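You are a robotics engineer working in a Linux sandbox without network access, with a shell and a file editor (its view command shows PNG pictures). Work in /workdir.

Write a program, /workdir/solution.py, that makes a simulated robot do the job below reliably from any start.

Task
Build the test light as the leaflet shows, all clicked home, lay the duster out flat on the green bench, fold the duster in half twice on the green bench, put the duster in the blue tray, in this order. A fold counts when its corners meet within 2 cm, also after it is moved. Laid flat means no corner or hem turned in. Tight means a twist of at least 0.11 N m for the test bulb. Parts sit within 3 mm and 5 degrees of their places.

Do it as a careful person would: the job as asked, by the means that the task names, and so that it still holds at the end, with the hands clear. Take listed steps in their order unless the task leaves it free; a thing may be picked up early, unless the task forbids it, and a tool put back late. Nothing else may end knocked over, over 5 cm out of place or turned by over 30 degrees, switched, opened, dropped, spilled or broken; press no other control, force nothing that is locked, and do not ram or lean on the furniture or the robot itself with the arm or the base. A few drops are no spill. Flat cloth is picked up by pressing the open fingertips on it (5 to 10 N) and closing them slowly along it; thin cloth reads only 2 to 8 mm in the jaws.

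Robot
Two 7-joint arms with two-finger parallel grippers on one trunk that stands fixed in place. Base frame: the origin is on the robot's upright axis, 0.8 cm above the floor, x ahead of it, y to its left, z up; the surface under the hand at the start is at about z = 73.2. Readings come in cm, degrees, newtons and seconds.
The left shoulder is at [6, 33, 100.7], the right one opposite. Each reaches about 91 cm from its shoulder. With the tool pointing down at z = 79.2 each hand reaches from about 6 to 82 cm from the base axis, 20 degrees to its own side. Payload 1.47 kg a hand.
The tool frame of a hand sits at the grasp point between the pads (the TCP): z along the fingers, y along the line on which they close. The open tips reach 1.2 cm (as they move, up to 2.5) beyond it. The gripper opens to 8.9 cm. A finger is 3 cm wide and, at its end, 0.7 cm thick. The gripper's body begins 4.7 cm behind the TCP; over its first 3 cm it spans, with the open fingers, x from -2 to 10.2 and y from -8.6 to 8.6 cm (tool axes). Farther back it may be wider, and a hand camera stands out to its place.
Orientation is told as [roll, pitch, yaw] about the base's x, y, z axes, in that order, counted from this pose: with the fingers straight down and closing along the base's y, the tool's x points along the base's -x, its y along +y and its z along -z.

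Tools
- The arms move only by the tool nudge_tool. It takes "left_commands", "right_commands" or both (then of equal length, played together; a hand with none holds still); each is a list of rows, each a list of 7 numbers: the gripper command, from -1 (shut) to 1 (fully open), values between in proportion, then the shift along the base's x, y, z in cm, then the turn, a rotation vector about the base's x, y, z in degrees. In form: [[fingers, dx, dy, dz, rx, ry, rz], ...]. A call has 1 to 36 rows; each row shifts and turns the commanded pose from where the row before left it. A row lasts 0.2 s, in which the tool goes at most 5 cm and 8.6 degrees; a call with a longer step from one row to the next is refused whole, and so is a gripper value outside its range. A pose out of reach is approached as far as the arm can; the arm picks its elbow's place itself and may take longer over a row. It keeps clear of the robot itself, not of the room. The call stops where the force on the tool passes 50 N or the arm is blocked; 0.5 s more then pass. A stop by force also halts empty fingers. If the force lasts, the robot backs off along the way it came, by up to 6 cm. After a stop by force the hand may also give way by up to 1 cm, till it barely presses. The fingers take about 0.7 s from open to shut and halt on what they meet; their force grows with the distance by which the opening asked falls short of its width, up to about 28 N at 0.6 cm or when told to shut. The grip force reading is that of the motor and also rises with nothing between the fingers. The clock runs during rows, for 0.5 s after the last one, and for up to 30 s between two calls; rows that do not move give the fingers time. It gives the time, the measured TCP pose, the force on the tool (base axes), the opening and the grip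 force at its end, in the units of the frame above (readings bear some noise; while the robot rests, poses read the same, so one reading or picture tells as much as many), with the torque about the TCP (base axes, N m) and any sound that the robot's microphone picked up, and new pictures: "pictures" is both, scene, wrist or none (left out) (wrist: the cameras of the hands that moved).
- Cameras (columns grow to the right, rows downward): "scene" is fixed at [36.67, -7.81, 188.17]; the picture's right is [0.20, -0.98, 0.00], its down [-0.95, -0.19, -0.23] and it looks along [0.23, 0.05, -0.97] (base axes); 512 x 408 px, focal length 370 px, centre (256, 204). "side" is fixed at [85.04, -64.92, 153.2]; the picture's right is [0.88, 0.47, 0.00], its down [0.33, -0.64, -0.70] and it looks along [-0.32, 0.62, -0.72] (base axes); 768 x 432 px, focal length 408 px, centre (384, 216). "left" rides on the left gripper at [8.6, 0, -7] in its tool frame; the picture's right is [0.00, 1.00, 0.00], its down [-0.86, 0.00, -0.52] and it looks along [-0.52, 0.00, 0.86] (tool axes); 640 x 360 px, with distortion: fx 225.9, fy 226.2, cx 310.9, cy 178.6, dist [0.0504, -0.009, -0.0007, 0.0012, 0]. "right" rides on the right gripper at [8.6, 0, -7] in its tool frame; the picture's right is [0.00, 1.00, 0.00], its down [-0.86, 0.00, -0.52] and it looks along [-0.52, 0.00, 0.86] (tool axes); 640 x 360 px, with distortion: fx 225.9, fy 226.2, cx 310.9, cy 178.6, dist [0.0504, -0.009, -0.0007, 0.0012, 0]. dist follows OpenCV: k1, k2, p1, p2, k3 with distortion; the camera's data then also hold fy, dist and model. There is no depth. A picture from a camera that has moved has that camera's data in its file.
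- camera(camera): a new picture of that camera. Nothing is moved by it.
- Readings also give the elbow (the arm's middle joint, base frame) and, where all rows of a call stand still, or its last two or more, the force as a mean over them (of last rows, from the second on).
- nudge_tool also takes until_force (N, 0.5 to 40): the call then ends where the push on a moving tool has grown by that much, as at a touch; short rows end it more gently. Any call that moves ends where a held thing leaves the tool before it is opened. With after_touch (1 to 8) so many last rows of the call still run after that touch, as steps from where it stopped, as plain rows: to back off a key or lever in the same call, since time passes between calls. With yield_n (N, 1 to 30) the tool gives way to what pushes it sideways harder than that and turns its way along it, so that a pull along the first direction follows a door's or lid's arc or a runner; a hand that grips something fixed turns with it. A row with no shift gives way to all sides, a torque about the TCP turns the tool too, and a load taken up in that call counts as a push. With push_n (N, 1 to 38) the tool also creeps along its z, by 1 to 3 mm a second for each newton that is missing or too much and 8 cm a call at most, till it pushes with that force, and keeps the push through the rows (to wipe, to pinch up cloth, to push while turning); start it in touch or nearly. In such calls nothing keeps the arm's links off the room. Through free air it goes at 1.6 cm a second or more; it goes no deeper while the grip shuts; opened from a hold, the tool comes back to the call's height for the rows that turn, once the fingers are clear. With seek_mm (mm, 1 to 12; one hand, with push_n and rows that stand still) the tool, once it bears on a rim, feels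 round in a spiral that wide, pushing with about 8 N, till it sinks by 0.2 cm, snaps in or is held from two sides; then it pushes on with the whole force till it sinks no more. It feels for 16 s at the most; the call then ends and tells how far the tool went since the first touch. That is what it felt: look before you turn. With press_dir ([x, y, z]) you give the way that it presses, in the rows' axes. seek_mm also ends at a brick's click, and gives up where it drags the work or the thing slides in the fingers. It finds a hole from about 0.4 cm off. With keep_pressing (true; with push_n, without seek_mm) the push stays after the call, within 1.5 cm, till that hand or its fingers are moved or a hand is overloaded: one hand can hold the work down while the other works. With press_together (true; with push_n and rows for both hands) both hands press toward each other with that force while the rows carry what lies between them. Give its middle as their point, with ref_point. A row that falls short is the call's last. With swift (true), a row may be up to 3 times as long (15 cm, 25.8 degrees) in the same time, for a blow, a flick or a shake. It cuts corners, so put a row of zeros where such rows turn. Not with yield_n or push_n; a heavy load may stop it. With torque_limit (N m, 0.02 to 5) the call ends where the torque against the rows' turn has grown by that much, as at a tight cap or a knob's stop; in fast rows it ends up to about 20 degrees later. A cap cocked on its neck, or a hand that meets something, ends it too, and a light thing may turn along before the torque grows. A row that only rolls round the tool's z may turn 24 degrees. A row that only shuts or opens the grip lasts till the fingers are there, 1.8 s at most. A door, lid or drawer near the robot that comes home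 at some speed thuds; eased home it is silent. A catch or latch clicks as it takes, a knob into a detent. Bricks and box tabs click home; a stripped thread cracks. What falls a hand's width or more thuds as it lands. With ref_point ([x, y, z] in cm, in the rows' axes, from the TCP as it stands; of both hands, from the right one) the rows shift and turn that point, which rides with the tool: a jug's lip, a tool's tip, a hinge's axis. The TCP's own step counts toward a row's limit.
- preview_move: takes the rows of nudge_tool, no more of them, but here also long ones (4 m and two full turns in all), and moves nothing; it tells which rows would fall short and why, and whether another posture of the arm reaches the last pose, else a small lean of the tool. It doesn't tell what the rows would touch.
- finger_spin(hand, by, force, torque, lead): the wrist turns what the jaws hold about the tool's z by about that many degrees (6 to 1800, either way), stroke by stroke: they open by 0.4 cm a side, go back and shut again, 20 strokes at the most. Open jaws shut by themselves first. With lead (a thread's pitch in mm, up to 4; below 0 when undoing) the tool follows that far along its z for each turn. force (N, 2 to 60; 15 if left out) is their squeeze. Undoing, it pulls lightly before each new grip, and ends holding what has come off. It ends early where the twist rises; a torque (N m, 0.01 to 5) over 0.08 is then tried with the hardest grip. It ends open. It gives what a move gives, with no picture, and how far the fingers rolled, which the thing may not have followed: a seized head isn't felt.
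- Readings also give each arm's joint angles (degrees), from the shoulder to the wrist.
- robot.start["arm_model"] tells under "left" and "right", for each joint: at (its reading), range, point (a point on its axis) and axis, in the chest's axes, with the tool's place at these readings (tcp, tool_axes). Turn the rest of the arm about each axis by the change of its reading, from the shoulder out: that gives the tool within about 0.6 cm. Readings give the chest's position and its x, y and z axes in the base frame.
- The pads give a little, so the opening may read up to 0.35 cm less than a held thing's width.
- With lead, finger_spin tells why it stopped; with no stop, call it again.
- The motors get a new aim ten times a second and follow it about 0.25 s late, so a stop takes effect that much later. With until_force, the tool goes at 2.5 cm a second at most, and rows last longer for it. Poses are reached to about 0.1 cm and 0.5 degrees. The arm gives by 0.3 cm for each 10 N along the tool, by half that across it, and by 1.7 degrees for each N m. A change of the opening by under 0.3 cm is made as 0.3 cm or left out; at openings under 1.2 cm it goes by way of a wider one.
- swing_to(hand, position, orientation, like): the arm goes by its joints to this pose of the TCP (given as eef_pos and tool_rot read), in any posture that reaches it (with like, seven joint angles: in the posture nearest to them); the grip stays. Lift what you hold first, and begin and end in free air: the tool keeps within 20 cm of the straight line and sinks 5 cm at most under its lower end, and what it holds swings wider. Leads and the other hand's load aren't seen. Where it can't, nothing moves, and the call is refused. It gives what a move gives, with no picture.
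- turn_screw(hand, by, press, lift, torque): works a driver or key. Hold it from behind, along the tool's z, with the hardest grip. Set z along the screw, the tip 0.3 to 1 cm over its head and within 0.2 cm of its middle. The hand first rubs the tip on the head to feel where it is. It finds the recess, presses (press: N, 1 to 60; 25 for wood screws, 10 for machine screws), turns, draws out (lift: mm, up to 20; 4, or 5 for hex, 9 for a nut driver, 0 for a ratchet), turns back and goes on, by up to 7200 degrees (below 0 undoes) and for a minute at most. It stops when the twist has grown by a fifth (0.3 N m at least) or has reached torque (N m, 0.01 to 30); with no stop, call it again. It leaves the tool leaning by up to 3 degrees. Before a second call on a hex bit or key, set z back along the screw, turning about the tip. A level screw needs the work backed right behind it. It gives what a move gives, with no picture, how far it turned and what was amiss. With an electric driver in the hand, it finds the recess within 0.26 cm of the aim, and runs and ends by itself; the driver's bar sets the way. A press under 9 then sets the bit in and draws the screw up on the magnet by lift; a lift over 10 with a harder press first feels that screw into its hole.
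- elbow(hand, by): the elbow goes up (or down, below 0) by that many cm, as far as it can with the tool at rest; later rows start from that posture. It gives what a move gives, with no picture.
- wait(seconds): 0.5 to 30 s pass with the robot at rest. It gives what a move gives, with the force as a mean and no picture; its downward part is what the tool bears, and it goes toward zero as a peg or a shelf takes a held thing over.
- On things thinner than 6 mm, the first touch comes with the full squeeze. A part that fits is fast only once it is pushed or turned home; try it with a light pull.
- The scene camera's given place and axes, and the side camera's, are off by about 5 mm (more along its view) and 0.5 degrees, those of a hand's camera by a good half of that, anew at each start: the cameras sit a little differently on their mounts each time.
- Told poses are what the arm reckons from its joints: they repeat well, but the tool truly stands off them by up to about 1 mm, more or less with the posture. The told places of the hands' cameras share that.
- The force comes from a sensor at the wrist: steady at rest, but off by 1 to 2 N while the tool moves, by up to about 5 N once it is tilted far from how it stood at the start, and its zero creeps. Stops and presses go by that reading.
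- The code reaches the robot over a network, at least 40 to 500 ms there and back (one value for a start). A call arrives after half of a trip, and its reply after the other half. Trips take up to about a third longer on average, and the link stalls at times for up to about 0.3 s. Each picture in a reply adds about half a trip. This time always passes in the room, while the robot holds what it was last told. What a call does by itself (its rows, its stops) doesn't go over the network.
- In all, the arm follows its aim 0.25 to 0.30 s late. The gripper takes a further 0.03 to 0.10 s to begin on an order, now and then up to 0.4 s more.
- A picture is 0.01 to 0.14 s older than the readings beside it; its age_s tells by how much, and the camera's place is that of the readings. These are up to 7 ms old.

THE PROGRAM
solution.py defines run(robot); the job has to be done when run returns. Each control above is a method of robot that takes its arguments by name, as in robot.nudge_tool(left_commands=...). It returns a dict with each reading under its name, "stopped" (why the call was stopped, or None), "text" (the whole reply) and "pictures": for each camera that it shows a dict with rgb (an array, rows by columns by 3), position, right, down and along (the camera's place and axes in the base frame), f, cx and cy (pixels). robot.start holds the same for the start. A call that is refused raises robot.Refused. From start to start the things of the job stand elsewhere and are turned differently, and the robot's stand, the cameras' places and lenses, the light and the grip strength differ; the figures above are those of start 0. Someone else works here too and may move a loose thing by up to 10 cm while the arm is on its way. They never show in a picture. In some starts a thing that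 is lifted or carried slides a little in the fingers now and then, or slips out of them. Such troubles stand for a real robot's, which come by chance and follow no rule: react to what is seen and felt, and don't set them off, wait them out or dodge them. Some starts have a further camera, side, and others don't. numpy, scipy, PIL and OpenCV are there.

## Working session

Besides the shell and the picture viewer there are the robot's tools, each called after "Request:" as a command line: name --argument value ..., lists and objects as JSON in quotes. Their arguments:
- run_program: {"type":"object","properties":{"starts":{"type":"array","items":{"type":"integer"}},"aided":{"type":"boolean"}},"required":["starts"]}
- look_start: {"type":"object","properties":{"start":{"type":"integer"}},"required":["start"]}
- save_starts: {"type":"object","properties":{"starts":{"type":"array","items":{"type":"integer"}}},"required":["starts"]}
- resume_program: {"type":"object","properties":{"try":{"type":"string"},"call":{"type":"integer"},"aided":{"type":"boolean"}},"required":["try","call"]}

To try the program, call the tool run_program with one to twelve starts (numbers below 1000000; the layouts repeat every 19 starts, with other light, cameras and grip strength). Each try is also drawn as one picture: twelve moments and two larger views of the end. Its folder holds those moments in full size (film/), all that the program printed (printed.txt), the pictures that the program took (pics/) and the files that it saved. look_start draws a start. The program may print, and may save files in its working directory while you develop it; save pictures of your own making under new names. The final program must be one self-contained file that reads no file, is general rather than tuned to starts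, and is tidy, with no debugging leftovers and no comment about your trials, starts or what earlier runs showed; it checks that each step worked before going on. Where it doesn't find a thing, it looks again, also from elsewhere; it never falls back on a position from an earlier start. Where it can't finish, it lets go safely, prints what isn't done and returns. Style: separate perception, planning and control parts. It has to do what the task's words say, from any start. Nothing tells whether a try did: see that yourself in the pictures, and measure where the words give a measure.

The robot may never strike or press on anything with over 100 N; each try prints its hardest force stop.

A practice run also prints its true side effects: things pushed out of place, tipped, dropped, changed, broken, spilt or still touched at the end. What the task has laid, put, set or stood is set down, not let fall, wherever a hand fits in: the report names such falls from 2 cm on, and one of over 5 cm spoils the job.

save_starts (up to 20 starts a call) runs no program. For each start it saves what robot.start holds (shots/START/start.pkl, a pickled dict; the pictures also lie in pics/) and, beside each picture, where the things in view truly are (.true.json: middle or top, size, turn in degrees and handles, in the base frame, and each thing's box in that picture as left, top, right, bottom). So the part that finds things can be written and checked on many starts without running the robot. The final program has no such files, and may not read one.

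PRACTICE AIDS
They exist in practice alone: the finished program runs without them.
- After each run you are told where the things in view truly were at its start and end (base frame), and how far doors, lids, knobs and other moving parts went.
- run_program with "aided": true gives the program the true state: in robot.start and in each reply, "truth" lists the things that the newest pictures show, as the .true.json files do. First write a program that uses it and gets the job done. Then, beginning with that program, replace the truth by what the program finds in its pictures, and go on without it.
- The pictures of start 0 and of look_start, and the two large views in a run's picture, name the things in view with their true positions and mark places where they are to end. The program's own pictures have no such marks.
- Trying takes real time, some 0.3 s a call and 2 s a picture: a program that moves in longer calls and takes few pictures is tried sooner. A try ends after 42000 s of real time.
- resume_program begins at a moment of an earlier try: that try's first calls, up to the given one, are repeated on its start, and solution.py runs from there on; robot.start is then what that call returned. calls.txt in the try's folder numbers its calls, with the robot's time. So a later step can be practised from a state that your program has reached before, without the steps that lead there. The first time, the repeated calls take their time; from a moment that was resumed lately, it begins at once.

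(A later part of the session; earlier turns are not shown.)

Request:
run_program --starts '[161,162,163,165,166,167,168,169,170,171,172,174]'

```text
start 161: the program ran to its end; ended at 1065 s after 513 calls; force stops 0; side effects: none; picture: runs/173_start161/film.png
truly, at the start (base frame, cm): skirt ring middle [46.0, -1.6, 75.5], turned -144.0 degrees; bulb holder middle [36.9, -9.4, 76.6], turned 153.0 degrees; test bulb middle [67.5, -9.0, 76.5], turned -64.0 degrees; switch module middle [44.0, 12.4, 75.8], turned -145.0 degrees; fuse bridge middle [73.1, -0.4, 75.3], turned 132.0 degrees; pilot neon middle [60.5, -20.3, 75.3], turned 128.0 degrees; probe terminal middle [68.5, -22.6, 75.3], turned 56.0 degrees; duster middle [60.7, 22.8, 76.5], its own corners [[53.8, 29.5, 75.4], [56.8, 21.3, 74.9], [60.6, 17.7, 78.1], [65.5, 29.3, 74.7]], 26% lying open; green bench top [63.3, -26.4, 74.6], turned -104.0 degrees; blue tray top [66.3, 48.5, 75.0], turned -104.0 degrees; solder reel middle [47.3, -34.9, 78.9], turned -104.0 degrees; folded beige shorts middle [43.5, -36.6, 77.0], turned -103.0 degrees; folded beige shorts middle [41.4, -37.6, 75.4], turned -105.0 degrees; red tape middle [39.0, -41.6, 78.8], turned -104.0 degrees
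truly, at the end (base frame, cm): skirt ring middle [56.8, -0.5, 79.5], turned -51.0 degrees; bulb holder middle [56.9, -0.4, 78.8], turned -115.0 degrees; test bulb middle [56.9, -0.4, 82.5], turned 117.0 degrees; switch module middle [55.5, -6.0, 78.0], turned 76.0 degrees; fuse bridge middle [56.1, -11.6, 77.9], turned -104.0 degrees; pilot neon middle [52.7, -8.9, 77.9], turned -138.0 degrees; probe terminal middle [52.0, -11.8, 77.9], turned -137.0 degrees; duster middle [60.7, 22.8, 76.5], its own corners [[53.8, 29.5, 75.4], [56.8, 21.3, 74.9], [60.6, 17.7, 78.1], [65.5, 29.3, 74.7]], 26% lying open; green bench top [63.3, -26.4, 74.6], turned -104.0 degrees; blue tray top [66.3, 48.5, 75.0], turned -104.0 degrees; red tape middle [39.0, -41.6, 78.8], turned -104.0 degrees; solder reel middle [47.3, -34.9, 78.9], turned -104.0 degrees; folded beige shorts middle [43.5, -36.6, 77.0], turned -103.0 degrees; folded beige shorts middle [41.4, -37.6, 75.4], turned -105.0 degrees; dish middle [63.9, -45.1, 75.7], turned -104.0 degrees; blue tray middle [66.3, 48.5, 76.0], turned -104.0 degrees
Looking for the tray: the tray isn't seen.
Looking for the tray: the tray isn't seen.
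Looking for the tray: the tray isn't seen.
Stopped because the blue tray is nowhere to be seen. Not done: lay the duster flat, fold it twice and put it in the tray; check the catches.

start 162: the program ran to its end; ended at 1087 s after 615 calls; force stops 0; side effects: none; picture: runs/173_start162/film.png
truly, at the start (base frame, cm): skirt ring middle [42.9, -14.4, 75.9], turned -165.0 degrees; bulb holder middle [73.3, -5.7, 77.0], turned 55.0 degrees; test bulb middle [46.6, 0.5, 76.9], turned 160.0 degrees; switch module middle [69.5, -13.2, 76.1], turned 115.0 degrees; fuse bridge middle [62.4, 3.1, 75.7], turned 36.0 degrees; pilot neon middle [49.5, -9.0, 75.7], turned 156.0 degrees; probe terminal middle [60.5, -23.7, 75.7], turned 92.0 degrees; duster middle [54.9, 20.9, 76.6], its own corners [[49.1, 29.4, 75.0], [50.1, 19.6, 75.1], [55.7, 14.1, 77.3], [60.2, 25.5, 75.0]], 30% lying open; green bench top [65.2, -29.4, 75.0], turned -98.0 degrees; blue tray top [61.2, 45.5, 75.4], turned -98.0 degrees; solder reel middle [50.1, -39.3, 79.3], turned -98.0 degrees; folded beige shorts middle [46.5, -41.3, 77.4], turned -97.0 degrees; folded beige shorts middle [44.5, -42.5, 75.7], turned -100.0 degrees; red tape middle [42.4, -46.7, 79.1], turned -98.0 degrees; blue tray middle [61.2, 45.5, 76.4], turned -98.0 degrees
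truly, at the end (base frame, cm): skirt ring middle [56.3, -4.1, 79.9], turned -78.0 degrees; bulb holder middle [56.3, -4.1, 79.2], turned 150.0 degrees; test bulb middle [56.3, -4.1, 82.9], turned 49.0 degrees; switch module middle [55.5, -9.7, 78.3], turned -98.0 degrees; fuse bridge middle [56.7, -15.3, 78.3], turned 82.0 degrees; pilot neon middle [53.0, -12.9, 78.2], turned -42.0 degrees; probe terminal middle [52.6, -15.9, 78.3], turned -41.0 degrees; duster middle [61.8, 44.7, 75.6], its own corners [[54.0, 40.0, 75.6], [53.9, 39.8, 75.5], [53.7, 39.8, 75.4], [54.2, 40.4, 76.0]], 26% lying open; green bench top [65.2, -29.4, 75.0], turned -98.0 degrees; blue tray top [61.2, 45.5, 75.4], turned -98.0 degrees; red tape middle [42.4, -46.7, 79.1], turned -98.0 degrees; folded beige shorts middle [46.5, -41.3, 77.4], turned -97.0 degrees; solder reel middle [50.1, -39.3, 79.3], turned -98.0 degrees; folded beige shorts middle [44.5, -42.5, 75.7], turned -100.0 degrees; blue tray middle [61.2, 45.5, 76.4], turned -98.0 degrees; dish middle [67.5, -47.9, 76.1], turned -98.0 degrees

start 163: the program ran to its end; ended at 1829 s after 988 calls; force stops 1, the hardest at 50 N; side effects: none; picture: runs/173_start163/film.png
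truly, at the start (base frame, cm): skirt ring middle [35.9, -21.2, 74.2], turned 96.0 degrees; bulb holder middle [44.4, -2.1, 75.3], turned -153.0 degrees; test bulb middle [34.5, -3.5, 75.2], turned 70.0 degrees; switch module middle [68.8, -32.8, 74.5], turned 175.0 degrees; fuse bridge middle [61.7, -29.8, 74.0], turned 31.0 degrees; pilot neon middle [65.5, -24.1, 74.0], turned 109.0 degrees; probe terminal middle [40.8, -16.2, 74.0], turned 130.0 degrees; duster middle [57.9, 16.5, 74.8], its own corners [[50.1, 24.4, 74.2], [51.9, 14.6, 73.5], [54.8, 2.4, 75.7], [66.1, 21.0, 73.4]], 36% lying open; green bench top [59.5, -35.9, 73.3], turned -101.0 degrees; blue tray top [59.2, 39.1, 73.7], turned -101.0 degrees; solder reel middle [43.9, -45.1, 77.6], turned -101.0 degrees; folded beige shorts middle [40.2, -46.9, 75.7], turned -100.0 degrees; folded beige shorts middle [38.0, -48.0, 74.1], turned -103.0 degrees; red tape middle [35.8, -52.1, 77.5], turned -101.0 degrees; blue tray middle [59.2, 39.1, 74.7], turned -101.0 degrees
truly, at the end (base frame, cm): skirt ring middle [51.8, -10.2, 78.2], turned -173.0 degrees; bulb holder middle [51.9, -10.2, 77.5], turned -62.0 degrees; test bulb middle [51.9, -10.2, 81.2], turned 140.0 degrees; switch module middle [50.7, -15.8, 76.7], turned -101.0 degrees; fuse bridge middle [51.7, -21.4, 76.6], turned -101.0 degrees; pilot neon middle [48.1, -18.9, 76.6], turned -71.0 degrees; probe terminal middle [47.5, -21.8, 76.6], turned -62.0 degrees; duster middle [54.2, 11.5, 74.5], its own corners [[58.4, 6.1, 73.8], [58.3, 5.0, 73.8], [58.5, 4.9, 73.9], [58.3, 4.8, 74.0]], 21% lying open; green bench top [59.5, -35.9, 73.3], turned -101.0 degrees; blue tray top [51.7, 16.6, 73.7], turned -105.0 degrees; red tape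 middle [35.8, -52.1, 77.5], turned -101.0 degrees; solder reel middle [43.9, -45.1, 77.6], turned -101.0 degrees; folded beige shorts middle [40.2, -46.9, 75.7], turned -100.0 degrees; folded beige shorts middle [38.0, -48.0, 74.1], turned -103.0 degrees; blue tray middle [51.7, 16.6, 74.7], turned -105.0 degrees; dish middle [60.8, -54.6, 74.4], turned -101.0 degrees
The duster: its hem wasn't caught well; looking again.
The duster: there is no room to drag it; looking again.
The duster: there is no room to drag it; looking again.
The duster: stopped in row 3 (left hand): the force on the tool passed its limit at 50 N (the readings are from after the stop); the commanded pose is now the measured one; looking again.
Stopped because the duster won't take its shape. Not done: lay the duster flat, fold it twice and put it in the tray; check the catches.

start 165: the program ran to its end; ended at 1398 s after 706 calls; force stops 0; side effects: none; picture: runs/173_start165/film.png
truly, at the start (base frame, cm): skirt ring middle [44.8, 17.8, 74.5], turned 63.0 degrees; bulb holder middle [45.7, -5.9, 75.6], turned -135.0 degrees; test bulb middle [68.5, -9.5, 75.6], turned -145.0 degrees; switch module middle [42.1, 3.1, 74.8], turned -56.0 degrees; fuse bridge middle [74.6, 16.6, 74.3], turned 82.0 degrees; pilot neon middle [62.9, 12.9, 74.3], turned -58.0 degrees; probe terminal middle [51.3, -3.5, 74.3], turned 153.0 degrees; duster middle [53.4, 31.2, 75.9], its own corners [[45.1, 31.8, 73.7], [50.7, 27.1, 73.8], [53.4, 28.1, 77.9], [58.7, 40.9, 73.7]], 26% lying open; green bench top [71.8, -16.1, 73.6], turned -85.0 degrees; blue tray top [51.1, 56.0, 74.0], turned -85.0 degrees; blue tray middle [51.1, 56.0, 75.0], turned -85.0 degrees; solder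 reel middle [59.3, -29.1, 78.0], turned -85.0 degrees; folded beige shorts middle [56.2, -31.9, 76.0], turned -84.0 degrees; folded beige shorts middle [54.5, -33.5, 74.4], turned -87.0 degrees; red tape middle [53.5, -38.1, 77.8], turned -85.0 degrees
truly, at the end (base frame, cm): skirt ring middle [57.5, 6.6, 78.5], turned 151.0 degrees; bulb holder middle [57.5, 6.6, 77.8], turned -45.0 degrees; test bulb middle [57.5, 6.6, 81.6], turned 67.0 degrees; switch module middle [57.9, 0.9, 77.0], turned -85.0 degrees; fuse bridge middle [60.3, -4.2, 76.9], turned 95.0 degrees; pilot neon middle [56.2, -2.8, 76.9], turned -84.0 degrees; probe terminal middle [56.4, -5.8, 76.9], turned -141.0 degrees; duster middle [51.9, 57.0, 74.3], its own corners [[44.2, 62.3, 74.2], [44.4, 62.1, 74.3], [44.3, 62.0, 74.4], [44.5, 62.1, 74.1]], 26% lying open; green bench top [71.8, -16.1, 73.6], turned -85.0 degrees; blue tray top [51.1, 56.0, 74.0], turned -85.0 degrees; red tape middle [53.5, -38.1, 77.8], turned -85.0 degrees; folded beige shorts middle [56.2, -31.9, 76.0], turned -84.0 degrees; solder reel middle [59.3, -29.1, 78.0], turned -85.0 degrees; folded beige shorts middle [54.5, -33.5, 74.4], turned -87.0 degrees; blue tray middle [51.1, 56.0, 75.0], turned -85.0 degrees; dish middle [78.2, -33.6, 74.7], turned -85.0 degrees
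The fuse bridge: it isn't in the fingers; looking again.
The fuse bridge: it has moved; looking again.

start 166: the program ran to its end; ended at 1171 s after 683 calls; force stops 0; side effects: none; picture: runs/173_start166/film.png
truly, at the start (base frame, cm): skirt ring middle [37.0, -24.7, 75.3], turned 80.0 degrees; bulb holder middle [64.5, -8.6, 76.4], turned -143.0 degrees; test bulb middle [70.1, -20.8, 76.3], turned 147.0 degrees; switch module middle [44.7, -21.5, 75.6], turned -136.0 degrees; fuse bridge middle [71.9, -13.7, 75.1], turned -174.0 degrees; pilot neon middle [58.8, -35.2, 75.1], turned -47.0 degrees; probe terminal middle [67.3, -30.9, 75.1], turned -88.0 degrees; duster middle [55.6, 7.5, 76.0], its own corners [[47.0, 13.5, 74.5], [50.4, 4.1, 74.5], [54.2, -4.2, 75.8], [63.9, 14.2, 74.5]], 32% lying open; green bench top [65.5, -41.6, 74.4], turned -94.0 degrees; blue tray top [55.8, 32.8, 74.8], turned -94.0 degrees; solder reel middle [51.2, -52.6, 78.7], turned -94.0 degrees; folded beige shorts middle [47.7, -55.0, 76.8], turned -93.0 degrees; folded beige shorts middle [45.8, -56.3, 75.2], turned -95.0 degrees; blue tray middle [55.8, 32.8, 75.8], turned -94.0 degrees
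truly, at the end (base frame, cm): skirt ring middle [54.6, -17.1, 79.3], turned 147.0 degrees; bulb holder middle [54.7, -17.1, 78.6], turned -76.0 degrees; test bulb middle [54.7, -17.1, 82.4], turned 82.0 degrees; switch module middle [54.3, -22.8, 77.8], turned -94.0 degrees; fuse bridge middle [55.9, -28.2, 77.7], turned -94.0 degrees; pilot neon middle [52.1, -26.1, 77.7], turned -60.0 degrees; probe terminal middle [51.8, -29.1, 77.7], turned -51.0 degrees; duster middle [55.3, 33.9, 75.1], its own corners [[49.1, 27.1, 75.1], [49.3, 27.3, 75.0], [49.1, 26.8, 74.9], [49.7, 27.0, 75.2]], 26% lying open; green bench top [65.5, -41.6, 74.4], turned -94.0 degrees; blue tray top [55.8, 32.8, 74.8], turned -94.0 degrees; red tape middle [44.1, -60.6, 78.6], turned -94.0 degrees; blue tray middle [55.8, 32.8, 75.8], turned -94.0 degrees; folded beige shorts middle [47.7, -55.0, 76.8], turned -93.0 degrees; folded beige shorts middle [45.8, -56.3, 75.2], turned -95.0 degrees; solder reel middle [51.2, -52.6, 78.7], turned -94.0 degrees

start 167: the program ran to its end; ended at 1726 s after 987 calls; force stops 0; side effects: none; picture: runs/173_start167/film.png
truly, at the start (base frame, cm): skirt ring middle [40.3, -15.8, 73.9], turned 154.0 degrees; bulb holder middle [47.6, -14.9, 75.0], turned 41.0 degrees; test bulb middle [71.5, -17.4, 74.9], turned -80.0 degrees; switch module middle [42.3, 3.6, 74.2], turned 33.0 degrees; fuse bridge middle [72.3, 3.3, 73.7], turned 74.0 degrees; pilot neon middle [53.0, -0.2, 73.7], turned -151.0 degrees; probe terminal middle [78.1, 6.5, 73.7], turned 135.0 degrees; duster middle [60.0, 13.0, 75.1], its own corners [[52.0, 18.4, 73.1], [55.0, 9.6, 73.1], [57.7, 8.0, 77.9], [62.5, 18.9, 73.1]], 23% lying open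; green bench top [68.7, -27.0, 73.0], turned -97.0 degrees; blue tray top [62.6, 47.8, 73.4], turned -97.0 degrees; solder reel middle [53.9, -37.3, 77.3], turned -97.0 degrees; folded beige shorts middle [50.4, -39.4, 75.4], turned -96.0 degrees; folded beige shorts middle [48.3, -40.7, 73.8], turned -98.0 degrees; red tape middle [46.5, -44.9, 77.2], turned -97.0 degrees; dish middle [71.6, -45.4, 74.1], turned -97.0 degrees; leaflet middle [91.9, -2.4, 86.3], turned -96.0 degrees
truly, at the end (base frame, cm): skirt ring middle [59.1, -2.0, 77.9], turned -132.0 degrees; bulb holder middle [59.1, -2.0, 77.2], turned 114.0 degrees; test bulb middle [59.1, -2.0, 80.9], turned 76.0 degrees; switch module middle [58.5, -7.6, 76.4], turned -97.0 degrees; fuse bridge middle [59.8, -13.1, 76.3], turned -97.0 degrees; pilot neon middle [56.1, -10.8, 76.3], turned -95.0 degrees; probe terminal middle [55.7, -13.8, 76.3], turned -102.0 degrees; duster middle [48.2, 29.2, 74.1], its own corners [[52.5, 23.3, 73.7], [52.8, 23.3, 73.6], [52.5, 23.4, 73.5], [51.9, 23.0, 74.2]], 17% lying open; green bench top [68.7, -27.0, 73.0], turned -97.0 degrees; blue tray top [50.9, 27.6, 73.4], turned -85.0 degrees; red tape middle [46.5, -44.9, 77.2], turned -97.0 degrees; folded beige shorts middle [50.4, -39.4, 75.4], turned -96.0 degrees; solder reel middle [53.9, -37.3, 77.3], turned -97.0 degrees; folded beige shorts middle [48.3, -40.7, 73.8], turned -98.0 degrees; blue tray middle [50.9, 27.6, 74.4], turned -85.0 degrees; dish middle [71.6, -45.4, 74.1], turned -97.0 degrees
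The duster: there is no room to drag it; looking again.
The duster: there is no room to drag it; looking again.
Stopped because the duster won't take its shape. Not done: lay the duster flat, fold it twice and put it in the tray; check the catches.

start 168: the program ran to its end; ended at 1757 s after 1034 calls; force stops 0; side effects: none; picture: runs/173_start168/film.png
truly, at the start (base frame, cm): skirt ring middle [36.4, 0.4, 75.1], turned -64.0 degrees; bulb holder middle [54.6, 24.3, 76.2], turned 142.0 degrees; test bulb middle [41.4, 13.3, 76.0], turned 180.0 degrees; switch module middle [35.3, 30.5, 75.3], turned 71.0 degrees; fuse bridge middle [44.9, 21.2, 74.9], turned 59.0 degrees; pilot neon middle [65.0, 25.9, 74.9], turned 72.0 degrees; probe terminal middle [67.9, 19.6, 74.9], turned -24.0 degrees; duster middle [48.5, 39.1, 75.7], its own corners [[38.8, 40.5, 74.2], [46.3, 34.9, 74.3], [50.8, 37.5, 77.3], [50.8, 50.3, 74.4]], 29% lying open; green bench top [67.2, -4.9, 74.2], turned -78.0 degrees; blue tray top [36.8, 63.7, 74.6], turned -78.0 degrees; solder reel middle [56.6, -19.5, 78.5], turned -78.0 degrees; folded beige shorts middle [54.0, -22.7, 76.6], turned -76.0 degrees; folded beige shorts middle [52.5, -24.6, 74.9], turned -79.0 degrees; red tape middle [52.1, -29.2, 78.3], turned -78.0 degrees; blue tray middle [36.8, 63.7, 75.6], turned -78.0 degrees; dish middle [76.0, -21.4, 75.3], turned -78.0 degrees
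truly, at the end (base frame, cm): skirt ring middle [49.9, 15.6, 79.1], turned 13.0 degrees; bulb holder middle [49.9, 15.6, 78.4], turned -142.0 degrees; test bulb middle [49.9, 15.6, 82.1], turned 109.0 degrees; switch module middle [51.2, 10.0, 77.5], turned -78.0 degrees; fuse bridge middle [54.3, 5.3, 77.5], turned -79.0 degrees; pilot neon middle [50.0, 6.2, 77.4], turned -157.0 degrees; probe terminal middle [50.6, 3.2, 77.5], turned 49.0 degrees; duster middle [50.7, 42.7, 74.4], its own corners [[40.3, 26.7, 74.2], [67.0, 32.8, 74.4], [52.7, 52.1, 74.4], [35.0, 52.8, 74.2]], 92% lying open; green bench top [67.2, -4.9, 74.2], turned -78.0 degrees; blue tray top [36.8, 63.7, 74.6], turned -78.0 degrees; red tape middle [52.1, -29.2, 78.3], turned -78.0 degrees; blue tray middle [36.8, 63.7, 75.6], turned -78.0 degrees; folded beige shorts middle [54.0, -22.7, 76.6], turned -76.0 degrees; folded beige shorts middle [52.5, -24.6, 74.9], turned -79.0 degrees; solder reel middle [56.6, -19.5, 78.5], turned -78.0 degrees; dish middle [76.0, -21.4, 75.3], turned -78.0 degrees
The probe terminal: stopped (left hand): the held thing left the tool; the commanded pose is now the measured one; looking again.
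The pilot neon: it isn't in the fingers; looking again.
The duster: there is no room to turn it; looking again.
The duster: there is no room to turn it; looking again.
The duster: there is no room to turn it; looking again.
The duster: there is no room to turn it; looking again.
The duster: there is no room to turn it; looking again.
The duster: there is no room to turn it; looking again.
The duster: there is no room to turn it; looking again.
The duster: there is no room to turn it; looking again.
Stopped because the duster won't take its shape. Not done: lay the duster flat, fold it twice and put it in the tray; check the catches.

start 169: the program ran to its end; ended at 1061 s after 622 calls; force stops 0; side effects: none; picture: runs/173_start169/film.png
truly, at the start (base frame, cm): skirt ring middle [47.5, -20.7, 74.8], turned -105.0 degrees; bulb holder middle [44.0, -10.1, 75.9], turned 86.0 degrees; test bulb middle [66.4, -5.6, 77.8], turned -78.0 degrees; switch module middle [49.1, -14.3, 75.1], turned -2.0 degrees; fuse bridge middle [70.8, 1.2, 74.6], turned 74.0 degrees; pilot neon middle [49.3, -0.8, 74.6], turned -160.0 degrees; probe terminal middle [47.4, -4.8, 74.6], turned -27.0 degrees; duster middle [58.9, 19.4, 75.5], its own corners [[50.6, 23.6, 74.0], [56.0, 15.1, 74.1], [63.3, 19.4, 76.7], [64.8, 29.7, 74.1]], 29% lying open; green bench top [72.4, -30.2, 74.0], turned -90.0 degrees; blue tray top [57.7, 43.3, 74.3], turned -90.0 degrees; solder reel middle [58.9, -42.2, 78.3], turned -90.0 degrees; folded beige shorts middle [55.6, -44.7, 76.4], turned -89.0 degrees; folded beige shorts middle [53.8, -46.2, 74.7], turned -92.0 degrees; red tape middle [52.4, -50.7, 78.1], turned -90.0 degrees; blue tray middle [57.7, 43.3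, 75.3], turned -90.0 degrees; dish middle [77.4, -48.2, 75.0], turned -90.0 degrees
truly, at the end (base frame, cm): skirt ring middle [60.0, -6.5, 78.9], turned -20.0 degrees; bulb holder middle [60.0, -6.5, 78.2], turned 172.0 degrees; test bulb middle [60.0, -6.5, 81.9], turned 13.0 degrees; switch module middle [60.0, -12.2, 77.3], turned -90.0 degrees; fuse bridge middle [62.0, -17.5, 77.3], turned -90.0 degrees; pilot neon middle [58.0, -15.7, 77.2], turned -56.0 degrees; probe terminal middle [58.0, -18.7, 77.3], turned -74.0 degrees; duster middle [57.9, 43.0, 74.6], its own corners [[50.9, 36.6, 74.6], [50.9, 37.3, 74.5], [50.8, 36.9, 74.4], [51.1, 37.5, 74.7]], 26% lying open; green bench top [72.4, -30.2, 74.0], turned -90.0 degrees; blue tray top [57.7, 43.3, 74.3], turned -90.0 degrees; red tape middle [52.4, -50.7, 78.1], turned -90.0 degrees; blue tray middle [57.7, 43.3, 75.3], turned -90.0 degrees; folded beige shorts middle [55.6, -44.7, 76.4], turned -89.0 degrees; folded beige shorts middle [53.8, -46.2, 74.7], turned -92.0 degrees; solder reel middle [58.9, -42.2, 78.3], turned -90.0 degrees

start 170: the program ran to its end; ended at 920 s after 583 calls; force stops 0; side effects: none; picture: runs/173_start170/film.png
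truly, at the start (base frame, cm): skirt ring middle [39.2, -20.0, 75.1], turned -164.0 degrees; bulb holder middle [57.1, -4.7, 76.2], turned -81.0 degrees; test bulb middle [68.7, -20.5, 76.2], turned -95.0 degrees; switch module middle [51.4, -2.7, 75.4], turned 167.0 degrees; fuse bridge middle [40.7, -5.2, 74.9], turned -162.0 degrees; pilot neon middle [46.8, -15.8, 74.9], turned 110.0 degrees; probe terminal middle [62.4, -30.7, 74.9], turned 97.0 degrees; duster middle [58.7, 15.2, 76.2], its own corners [[51.6, 22.6, 74.3], [53.3, 13.7, 74.3], [58.7, 11.4, 77.4], [65.3, 20.8, 74.3]], 26% lying open; green bench top [66.4, -36.7, 74.2], turned -98.0 degrees; blue tray top [62.1, 38.2, 74.6], turned -98.0 degrees; solder reel middle [51.3, -46.6, 78.6], turned -98.0 degrees; folded beige shorts middle [47.8, -48.7, 76.7], turned -97.0 degrees; folded beige shorts middle [45.7, -49.9, 75.0], turned -100.0 degrees; blue tray middle [62.1, 38.2, 75.6], turned -98.0 degrees; red tape middle [43.7, -54.1, 78.4], turned -98.0 degrees
truly, at the end (base frame, cm): skirt ring middle [57.4, -11.4, 79.2], turned -73.0 degrees; bulb holder middle [57.4, -11.4, 78.5], turned 8.0 degrees; test bulb middle [65.0, -40.4, 76.2], turned 0.0 degrees; switch module middle [51.4, -2.7, 75.4], turned 167.0 degrees; fuse bridge middle [40.7, -5.2, 74.9], turned -162.0 degrees; pilot neon middle [46.8, -15.8, 74.9], turned 110.0 degrees; probe terminal middle [62.4, -30.7, 74.9], turned 97.0 degrees; duster middle [58.7, 15.2, 76.2], its own corners [[51.6, 22.6, 74.3], [53.3, 13.7, 74.3], [58.7, 11.4, 77.4], [65.3, 20.8, 74.3]], 26% lying open; green bench top [66.4, -36.7, 74.2], turned -98.0 degrees; blue tray top [62.1, 38.2, 74.6], turned -98.0 degrees; red tape middle [43.7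, -54.1, 78.4], turned -98.0 degrees; folded beige shorts middle [47.8, -48.7, 76.7], turned -97.0 degrees; blue tray middle [62.1, 38.2, 75.6], turned -98.0 degrees; solder reel middle [51.3, -46.6, 78.6], turned -98.0 degrees; folded beige shorts middle [45.7, -49.9, 75.0], turned -100.0 degrees; dish middle [68.8, -55.2, 75.3], turned -98.0 degrees
The test bulb: it has moved; looking again.
The test bulb: it has moved; looking again.
Stopped because the test bulb is nowhere to be seen. Not done: fit the test bulb; fit the switch; fit the fuse bridge; fit the probe terminal; fit the pilot neon; lay the duster flat, fold it twice and put it in the tray; check the catches.

start 171: the program ran to its end; ended at 1107 s after 604 calls; force stops 0; side effects: none; picture: runs/173_start171/film.png
truly, at the start (base frame, cm): skirt ring middle [49.9, 7.2, 75.4], turned -20.0 degrees; bulb holder middle [47.7, -13.7, 76.5], turned -111.0 degrees; test bulb middle [46.7, -5.9, 76.4], turned -150.0 degrees; switch module middle [41.1, -17.2, 75.6], turned -87.0 degrees; fuse bridge middle [73.8, -14.7, 75.2], turned 166.0 degrees; pilot neon middle [56.5, 2.7, 75.2], turned -66.0 degrees; probe terminal middle [74.8, -7.2, 75.2], turned -104.0 degrees; duster middle [63.7, 20.2, 76.3], its own corners [[54.6, 23.7, 74.5], [59.8, 17.1, 74.6], [67.5, 6.4, 75.7], [69.7, 28.3, 74.5]], 32% lying open; green bench top [69.8, -27.5, 74.5], turned -94.0 degrees; blue tray top [60.3, 47.0, 74.9], turned -94.0 degrees; solder reel middle [55.4, -38.4, 78.8], turned -94.0 degrees; folded beige shorts middle [52.0, -40.7, 76.9], turned -93.0 degrees; folded beige shorts middle [50.0, -42.1, 75.2], turned -96.0 degrees; red tape middle [48.3, -46.4, 78.6], turned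 -94.0 degrees
truly, at the end (base frame, cm): skirt ring middle [59.1, -2.9, 79.4], turned 70.0 degrees; bulb holder middle [59.1, -2.8, 78.7], turned -20.0 degrees; test bulb middle [59.1, -2.8, 82.4], turned 93.0 degrees; switch module middle [58.7, -8.6, 77.8], turned -94.0 degrees; fuse bridge middle [60.3, -14.0, 77.8], turned 86.0 degrees; pilot neon middle [56.4, -11.9, 77.7], turned -41.0 degrees; probe terminal middle [56.2, -14.9, 77.8], turned -84.0 degrees; duster middle [61.1, 46.1, 75.3], its own corners [[53.8, 40.8, 75.1], [53.4, 41.8, 75.0], [53.2, 41.2, 74.9], [53.6, 41.5, 75.2]], 26% lying open; green bench top [69.8, -27.5, 74.5], turned -94.0 degrees; blue tray top [60.3, 47.0, 74.9], turned -94.0 degrees; red tape middle [48.3, -46.4, 78.6], turned -94.0 degrees; folded beige shorts middle [52.0, -40.7, 76.9], turned -93.0 degrees; solder reel middle [55.4, -38.4, 78.8], turned -94.0 degrees; folded beige shorts middle [50.0, -42.1, 75.2], turned -96.0 degrees; blue tray middle [60.3, 47.0, 75.9], turned -94.0 degrees; dish middle [73.4, -45.8, 75.6], turned -94.0 degrees

start 172: the program ran to its end; ended at 1180 s after 696 calls; force stops 0; side effects: none; picture: runs/173_start172/film.png
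truly, at the start (base frame, cm): skirt ring middle [29.2, 4.3, 74.2], turned 155.0 degrees; bulb holder middle [36.5, -14.9, 75.3], turned 42.0 degrees; test bulb middle [60.8, -0.6, 75.2], turned -124.0 degrees; switch module middle [34.4, -6.9, 74.4], turned -50.0 degrees; fuse bridge middle [59.7, -20.1, 74.0], turned -92.0 degrees; pilot neon middle [48.5, 9.2, 74.0], turned 148.0 degrees; probe terminal middle [67.1, -17.6, 74.0], turned -98.0 degrees; duster middle [38.2, 28.9, 74.9], its own corners [[30.1, 32.9, 73.3], [34.1, 25.7, 73.4], [40.7, 24.1, 76.8], [46.3, 36.4, 73.5]], 31% lying open; green bench top [58.4, -21.1, 73.3], turned -86.0 degrees; blue tray top [38.3, 51.1, 73.7], turned -86.0 degrees; solder reel middle [45.8, -34.1, 77.6], turned -86.0 degrees; blue tray middle [38.3, 51.1, 74.7], turned -86.0 degrees; folded beige shorts middle [42.7, -36.8, 75.7], turned -85.0 degrees; folded beige shorts middle [40.9, -38.5, 74.0], turned -87.0 degrees; red tape middle [39.9, -43.0, 77.4], turned -86.0 degrees; leaflet middle [77.3, 10.6, 86.5], turned -91.0 degrees
truly, at the end (base frame, cm): skirt ring middle [44.2, 1.7, 78.2], turned -115.0 degrees; bulb holder middle [44.2, 1.6, 77.5], turned 132.0 degrees; test bulb middle [44.2, 1.6, 81.2], turned 111.0 degrees; switch module middle [44.7, -4.1, 76.6], turned 94.0 degrees; fuse bridge middle [47.0, -9.2, 76.6], turned 95.0 degrees; pilot neon middle [42.9, -7.7, 76.5], turned -72.0 degrees; probe terminal middle [43.1, -10.7, 76.6], turned 89.0 degrees; duster middle [37.6, 24.3, 73.4], its own corners [[49.3, 39.5, 73.3], [22.4, 36.2, 73.6], [25.9, 8.9, 73.4], [52.8, 12.9, 73.5]], 97% lying open; green bench top [58.4, -21.1, 73.3], turned -86.0 degrees; blue tray top [38.3, 51.1, 73.7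], turned -86.0 degrees; red tape middle [39.9, -43.0, 77.4], turned -86.0 degrees; solder reel middle [45.8, -34.1, 77.6], turned -86.0 degrees; folded beige shorts middle [42.7, -36.8, 75.7], turned -85.0 degrees; blue tray middle [38.3, 51.1, 74.7], turned -86.0 degrees; folded beige shorts middle [40.9, -38.5, 74.0], turned -87.0 degrees; dish middle [64.6, -38.7, 74.4], turned -86.0 degrees
again.
The duster: the hands can't reach its corners; looking again.
The duster: the hands can't reach its corners; looking again.
The duster: the hands can't reach its corners; looking again.
The duster: the hands can't reach its corners; looking again.
The duster: the hands can't reach its corners; looking again.
The duster: the hands can't reach its corners; looking again.
The duster: the hands can't reach its corners; looking again.
The duster: the hands can't reach its corners; looking again.
The duster: the hands can't reach its corners; looking again.
The duster: the hands can't reach its corners; looking again.
The duster: the hands can't reach its corners; looking again.
The duster: the hands can't reach its corners; looking again.
The duster: the hands can't reach its corners; looking again.
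The duster: the hands can't reach its corners; looking again.
The duster: the hands can't reach its corners; looking again.
The duster: the hands can't reach its corners; looking again.
The duster: the hands can't reach its corners; looking again.
The duster: the hands can't reach its corners; looking again.
The duster: the hands can't reach its corners; looking again.
The duster: the hands can't reach its corners; looking again.
The duster: the hands can't reach its corners; looking again.
The duster: the hands can't reach its corners; looking again.
The duster: the hands can't reach its corners; looking again.
The duster: the hands can't reach its corners; looking again.
The duster: the hands can't reach its corners; looking again.
The duster: the hands can't reach its corners; looking again.
The duster: the hands can't reach its corners; looking again.
The duster: the hands can't reach its corners; looking again.
The duster: the hands can't reach its corners; looking again.
The duster: the hands can't reach its corners; looking again.
The duster: the hands can't reach its corners; looking again.
The duster: the hands can't reach its corners; looking again.
The duster: the hands can't reach its corners; looking again.
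The duster: the hands can't reach its corners; looking again.
The duster: the hands can't reach its corners; looking again.
The duster: the hands can't reach its corners; looking again.
The duster: the hands can't reach its corners; looking again.
The duster: the hands can't reach its corners; looking again.
Stopped because the duster won't take its shape. Not done: lay the duster flat, fold it twice and put it in the tray; check the catches.

start 174: the program ran to its end; ended at 1362 s after 751 calls; force stops 0; side effects: none; picture: runs/173_start174/film.png
truly, at the start (base frame, cm): skirt ring middle [38.7, -16.4, 75.8], turned 69.0 degrees; bulb holder middle [43.6, 14.2, 76.9], turned -37.0 degrees; test bulb middle [55.2, 5.2, 76.7], turned 40.0 degrees; switch module middle [45.6, 2.2, 76.0], turned 173.0 degrees; fuse bridge middle [35.9, -8.4, 75.6], turned -163.0 degrees; pilot neon middle [32.5, -2.6, 75.6], turned -121.0 degrees; probe terminal middle [62.9, -25.3, 75.6], turned 73.0 degrees; duster middle [47.6, 24.0, 76.8], its own corners [[44.7, 33.7, 74.9], [41.6, 23.9, 75.0], [47.4, 22.4, 78.1], [57.3, 25.1, 75.1]], 27% lying open; green bench top [60.4, -25.8, 74.9], turned -97.0 degrees; blue tray top [54.5, 48.9, 75.3], turned -97.0 degrees; solder reel middle [45.5, -36.1, 79.2], turned -97.0 degrees; folded beige shorts middle [41.9, -38.2, 77.3], turned -96.0 degrees; folded beige shorts middle [39.9, -39.5, 75.6], turned -98.0 degrees; red tape middle [38.0, -43.7, 79.0], turned -97.0 degrees; dish middle [63.1, -44.3, 76.0], turned -97.0 degrees
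truly, at the end (base frame, cm): skirt ring middle [50.8, -0.7, 79.8], turned 156.0 degrees; bulb holder middle [50.9, -0.8, 79.1], turned 48.0 degrees; test bulb middle [50.9, -0.8, 82.8], turned 95.0 degrees; switch module middle [50.2, -6.4, 78.2], turned -97.0 degrees; fuse bridge middle [51.5, -12.0, 78.2], turned 82.0 degrees; pilot neon middle [47.8, -9.7, 78.1], turned -60.0 degrees; probe terminal middle [47.4, -12.7, 78.2], turned -17.0 degrees; duster middle [55.5, 48.1, 75.6], its own corners [[47.6, 42.7, 75.5], [47.6, 43.8, 75.4], [47.6, 43.6, 75.3], [48.4, 43.3, 75.7]], 26% lying open; green bench top [60.4, -25.8, 74.9], turned -97.0 degrees; blue tray top [54.5, 48.9, 75.3], turned -97.0 degrees; red tape middle [38.0, -43.7, 79.0], turned -97.0 degrees; solder reel middle [45.5, -36.1, 79.2], turned -97.0 degrees; folded beige shorts middle [41.9, -38.2, 77.3], turned -96.0 degrees; folded beige shorts middle [39.9, -39.5, 75.6], turned -98.0 degrees; blue tray middle [54.5, 48.9, 76.3], turned -97.0 degrees; dish middle [63.1, -44.3, 76.0], turned -97.0 degrees
The pilot neon: it isn't in the fingers; looking again.
```

```bash
cd /workdir; ls runs/173_start161/pics | tail -12; cat > dev/ps.py <<'E'
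import sys,glob,cv2,numpy as np
ims=[]
for a in sys.argv[1:]:
    r,n=a.split('/'); F=sorted(glob.glob('runs/%s/pics/*.png'%r.replace(':','_start'))+glob.glob('runs/%s/pics/*.jpg'%r.replace(':','_start')),key=lambda f:int(f.split('/')[-1].split('_')[0]))
    for k in n.split(','): ims.append(cv2.resize(cv2.imread(F[int(k)]),(426,240),interpolation=cv2.INTER_AREA)); print(F[int(k)].split('/')[-1],end=' ')
while len(ims)%3: ims.append(0*ims[0])
cv2.imwrite('m.png',np.vstack([np.hstack(ims[i:i+3]) for i in range(0,len(ims),3)]))
E
python dev/ps.py 173:161/-6,-5,-4,-3,-2,-1
```

```text
553_left.json
553_left.png
556_left.json
556_left.png
560_left.json
560_left.png
563_left.json
563_left.png
566_left.json
566_left.png
569_left.json
569_left.png
553_left.png 556_left.png 560_left.png 563_left.png 566_left.png 569_left.png 
```

View /workdir/m.png

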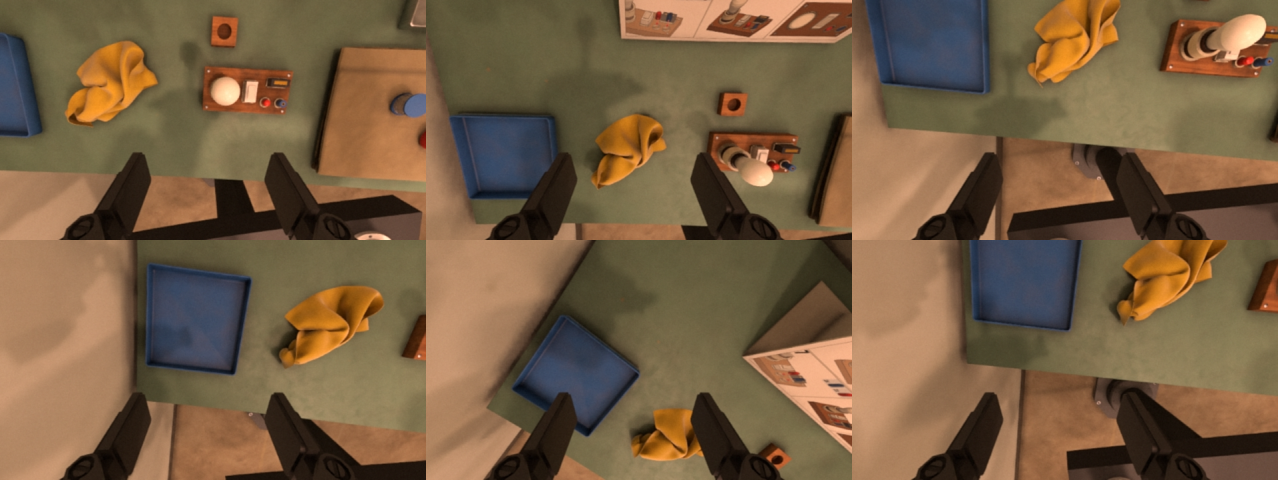

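```bash
cd /workdir && cat > /tmp/c.py <<'E'
import sys,glob,json; sys.path.insert(0,'dev')
from lib import *
from PIL import Image
def pv(f):
    d=json.load(open(f[:-4]+'.json')); d['rgb']=np.array(Image.open(f).convert('RGB')); return View(d,View.told_pose(d))
PAL=dict(green=(0,120,0),blue=(255,0,0),red=(0,0,255),yellow=(0,220,220),pale=(230,230,230),brown=(20,40,90),wood=(40,110,200),black=(60,60,60))
def paint(v):
    o=np.zeros(v.rgb.shape,np.uint8)
    for n,c in PAL.items(): o[v.colours[n]>.5]=c
    return o
if __name__=='__main__':
  ims=[]
  for f in sorted(glob.glob('runs/173_start161/pics/5[56]*.png'))[-6:]:
    v=pv(f); r,g,b=np.moveaxis(np.log(cv2.GaussianBlur(v.rgb.astype(np.float32),(0,0),.7)+6),-1,0); s=np.stack([r-g,b-g,g])
    bench=np.all(np.abs(s[:2]+.24)<.22,0)&(s[0]+s[1]<-.25)&(g>3.6); print(bench.sum(),np.median(s[:,bench],1).round(2), np.median(s[:,(s[1]>.1)],1).round(2), np.median(s[:,(s[0]<.06)&(s[1]<-.2)],1).round(2))
    ims.append(cv2.resize(paint(v),(426,240),interpolation=cv2.INTER_AREA))
  cv2.imwrite('m.png',np.vstack([np.hstack(ims[:3]),np.hstack(ims[3:])]))
E
python /tmp/c.py
```

```text
0 [nan nan nan] [-0.18  0.25  4.37] [ 0.06 -0.38  4.68]
0 [nan nan nan] [-0.18  0.26  4.21] [ 0.06 -0.39  4.55]
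0 [nan nan nan] [-0.17  0.25  4.32] [ 0.06 -0.38  4.62]
0 [nan nan nan] [-0.11  0.24  4.29] [ 0.06 -0.39  4.35]
0 [nan nan nan] [-0.13  0.24  4.22] [ 0.06 -0.4   4.41]
0 [nan nan nan] [-0.13  0.25  4.34] [ 0.06 -0.4   4.33]
numpy/_core/fromnumeric.py:3860: RuntimeWarning: Mean of empty slice.
  return _methods._mean(a, axis=axis, dtype=dtype,
numpy/_core/_methods.py:136: RuntimeWarning: invalid value encountered in divide
  ret = um.true_divide(
```

View /workdir/m.png

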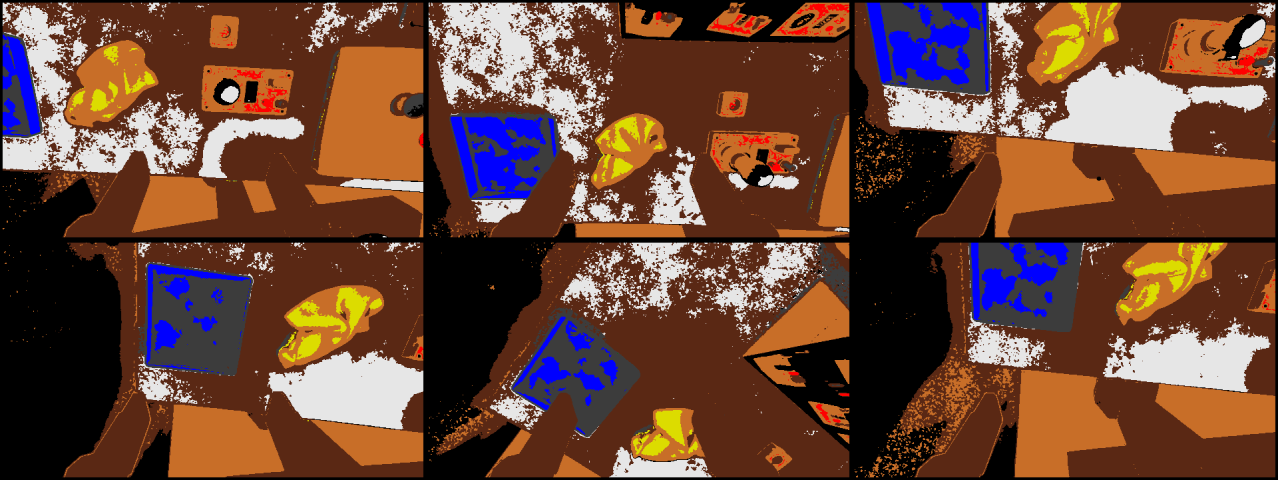

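Request:
save_starts --starts '[5000,5001,5002,5003,5004,5005,5006,5007,5008,5009,5010,5011,5012,5013,5014,5015,5016,5017,5018,161]'

```text
shots/5000: start.pkl, pics/000_scene.true.json, pics/000_right.true.json, pics/000_left.true.json, pics/000_side.true.json
shots/5001: start.pkl, pics/000_scene.true.json, pics/000_right.true.json, pics/000_left.true.json, pics/000_side.true.json
shots/5002: start.pkl, pics/000_scene.true.json, pics/000_right.true.json, pics/000_left.true.json, pics/000_side.true.json
shots/5003: start.pkl, pics/000_scene.true.json, pics/000_right.true.json, pics/000_left.true.json, pics/000_side.true.json
shots/5004: start.pkl, pics/000_scene.true.json, pics/000_right.true.json, pics/000_left.true.json, pics/000_side.true.json
shots/5005: start.pkl, pics/000_scene.true.json, pics/000_right.true.json, pics/000_left.true.json, pics/000_side.true.json
shots/5006: start.pkl, pics/000_scene.true.json, pics/000_right.true.json, pics/000_left.true.json, pics/000_side.true.json
shots/5007: start.pkl, pics/000_scene.true.json, pics/000_right.true.json, pics/000_left.true.json, pics/000_side.true.json
shots/5008: start.pkl, pics/000_scene.true.json, pics/000_right.true.json, pics/000_left.true.json, pics/000_side.true.json
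shots/5009: start.pkl, pics/000_scene.true.json, pics/000_right.true.json, pics/000_left.true.json, pics/000_side.true.json
shots/5010: start.pkl, pics/000_scene.true.json, pics/000_right.true.json, pics/000_left.true.json, pics/000_side.true.json
shots/5011: start.pkl, pics/000_scene.true.json, pics/000_right.true.json, pics/000_left.true.json, pics/000_side.true.json
shots/5012: start.pkl, pics/000_scene.true.json, pics/000_right.true.json, pics/000_left.true.json, pics/000_side.true.json
shots/5013: start.pkl, pics/000_scene.true.json, pics/000_right.true.json, pics/000_left.true.json, pics/000_side.true.json
shots/5014: start.pkl, pics/000_scene.true.json, pics/000_right.true.json, pics/000_left.true.json, pics/000_side.true.json
shots/5015: start.pkl, pics/000_scene.true.json, pics/000_right.true.json, pics/000_left.true.json, pics/000_side.true.json
shots/5016: start.pkl, pics/000_scene.true.json, pics/000_right.true.json, pics/000_left.true.json, pics/000_side.true.json
shots/5017: start.pkl, pics/000_scene.true.json, pics/000_right.true.json, pics/000_left.true.json, pics/000_side.true.json
shots/5018: start.pkl, pics/000_scene.true.json, pics/000_right.true.json, pics/000_left.true.json, pics/000_side.true.json
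shots/161: start.pkl, pics/000_scene.true.json, pics/000_right.true.json, pics/000_left.true.json, pics/000_side.true.json
```

```bash
cd /workdir; ls shots | wc -l; grep -n "def shot_truth" -A8 dev/hooks.py; grep -n "def true_frame" -A5 dev/hooks.py; cat dev/s0.py
```

```text
87
8:def shot_truth(i):
9-    T={}
10-    for f in glob.glob(f'/workdir/shots/{i}/pics/*.true.json'):
11-        for t in json.load(open(f))['things']:
12-            if t['name']=='blue tray' and 'top' not in t: continue
13-            T[t['name']]=t
14-    return T
15-def true_frame(T):
16-    b=T['green bench']; return pose_of(b['top'],turn(UP*(b['yaw']+90)))@pose_of([-12.5,18.5,0])
15:def true_frame(T):
16-    b=T['green bench']; return pose_of(b['top'],turn(UP*(b['yaw']+90)))@pose_of([-12.5,18.5,0])
17-TRUTH={}; _N=[0]; LIMIT=[1500]
18-_call=Link.call
19-def _logged(self,name,**kw):
20-    _N[0]+=1
import sys; sys.path.insert(0,'dev')
from lib import *
def first(k):
    class R: start=pickle.load(open('shots/%d/start.pkl'%k,'rb'))
    c=Workcell(Link(R)); P=R.start['pictures']
    views=[View(P[h.side],View.told_pose(P[h.side]),h.pose,h.opening) for h in c.hands]+[View(P['scene'],View.told_pose(P['scene']))]
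    frame, share = find_board(views, (15, -65), (100, 65), USUAL_BENCH_HEIGHT + np.arange(-3, 4), range(-45, 46, 3), 0.5)
    c.left.frame=c.right.frame=frame; views=[v.placed_in(frame) for v in views]; c.scene=Scene(views); return c,views,share
if __name__=='__main__':
  for k in map(int,sys.argv[1:]):
    c,views,share=first(k); S=c.scene; sp=S.space(); out=[]
    for h in c.hands:
        try: sp.route(h,sp.parking(h),8.8,None,True); r='ok'
        except Mishap as e: r='FAIL'
        out.append('%s z%.0f c%.1f e%.0f'%(r,h.pose[2,3],sp.clearance([h.pose],8.8)[0],sp.elbow_room(h,h.read('joint angles')[None])[0]))
    E=inverse(true_frame(shot_truth(k)))@c.left.frame
    print(k,k%19,'%.2f'%share,E[:3,3].round(1),'%.0f'%bearing(E[:3,0]),S.low.round(),S.high.round(),len(S.clutter),'%.0f'%S.clutter[:,2].max(),*out,flush=True)
```

```bash
cd /workdir && cp /tmp/c.py dev/col.py && cat > /tmp/c2.py <<'E'
import sys; sys.path.insert(0,'dev')
from col import *
D={}
for d in glob.glob('shots/*')+glob.glob('runs/1[2-7]*'):
    k=int(re.findall(r'\d+',d)[-1])
    for cam in ('left','right','scene'):
        F=sorted(glob.glob(d+'/pics/00[0-3]_%s.png'%cam))
        if F and (k,cam) not in D: D[k,cam]=F[0]
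rows=[]
for (k,cam),f in sorted(D.items()):
    v=pv(f); Fr=true_frame(shot_truth(k) or shot_truth(k%19)); P=apply(Fr,at_height(grid((-20,-12),(20,66),.5),0)); px=v.project(P); ok=(px>3).all(-1)&(px<np.array(v.rgb.shape[1::-1])-3).all(-1)
    if ok.sum()<1500: continue
    r,g,b=np.log(v.sample(cv2.GaussianBlur(v.rgb.astype(np.float32),(0,0),.7),P)[ok]+6).T
    rows.append((k,'lrs'.index(cam[0]),np.median(2*g-r-b),np.median(r-b),np.median(g)))
R=np.array(rows); np.save('/tmp/R.npy',R); pickle.dump(D,open('/tmp/D.pkl','wb')); print(len(R))
for n,c in (('greenness',2),('tint',3),('light',4)):
    print(n,np.percentile(R[:,c],(0,1,5,25,50,75,95,99,100)).round(2),[(int(r[0]),'lrs'[int(r[1])]) for r in R[np.argsort(R[:,c])[[0,1,2,-3,-2,-1]]]])
E
python /tmp/c2.py
```

```text
472
greenness [0.1  0.21 0.32 0.36 0.38 0.4  0.43 0.45 0.46] [(172, 's'), (94, 's'), (159, 's'), (128, 'r'), (43, 's'), (154, 'r')]
tint [-0.12 -0.08 -0.03  0.02  0.05  0.09  0.14  0.19  0.46] [(101, 's'), (16, 's'), (15, 'l'), (109, 'l'), (115, 'r'), (161, 'l')]
light [4.31 4.43 4.51 4.6  4.66 4.71 4.83 4.9  4.94] [(133, 'r'), (3, 'l'), (112, 'l'), (14, 'l'), (12, 's'), (5013, 'r')]
```

```bash
cd /workdir && python - <<'E'
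import sys; sys.path.insert(0,'dev')
from ed import *
sub('20','''        bench = np.all(np.abs(shades[:2] + 0.24) < 0.22, 0) & (shades[0] + shades[1] < -0.25) & (green > 3.6)
''','''        bench = (np.abs(2 * green - red - blue - 0.5) < 0.25) & (np.abs(red - blue) < 0.75) & (green > 3.6)
''')
E
./build.sh; cat > /tmp/c3.py <<'E'
import sys,random; sys.path.insert(0,'dev')
from col import *
F=glob.glob('runs/17[13]*/pics/*t.png'); random.seed(1); random.shuffle(F); E=[]
for f in F[:700]:
    if '161' in f: continue
    v=pv(f); r,g,b=np.moveaxis(np.log(cv2.GaussianBlur(v.rgb.astype(np.float32),(0,0),.7)+6),-1,0); s=np.stack([r-g,b-g,g])
    o=np.all(np.abs(s[:2]+.24)<.22,0)&(s[0]+s[1]<-.25)&(g>3.6); n=(np.abs(2*g-r-b-.5)<.25)&(np.abs(r-b)<.75)&(g>3.6)
    E.append(np.r_[np.median(s[:,n],1)-np.median(s[:,o],1),o.sum()/1e3])
print(np.percentile(E,(0,1,50,99,100),axis=0).round(3))
ims=[cv2.resize(paint(pv(f)),(426,240),interpolation=cv2.INTER_AREA) for f in np.array(sorted(glob.glob('runs/173_start161/pics/*left.png')))[[2,4,6,-6,-3,-2]]]
cv2.imwrite('m.png',np.vstack([np.hstack(ims[:3]),np.hstack(ims[3:])]))
E
python /tmp/c3.py
```

```text
[[ -0.    -0.01  -0.02  14.63]
 [  0.    -0.    -0.01  42.77]
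 [  0.    -0.    -0.   106.49]
 [  0.     0.     0.01 163.67]
 [  0.01   0.     0.02 183.63]]
```

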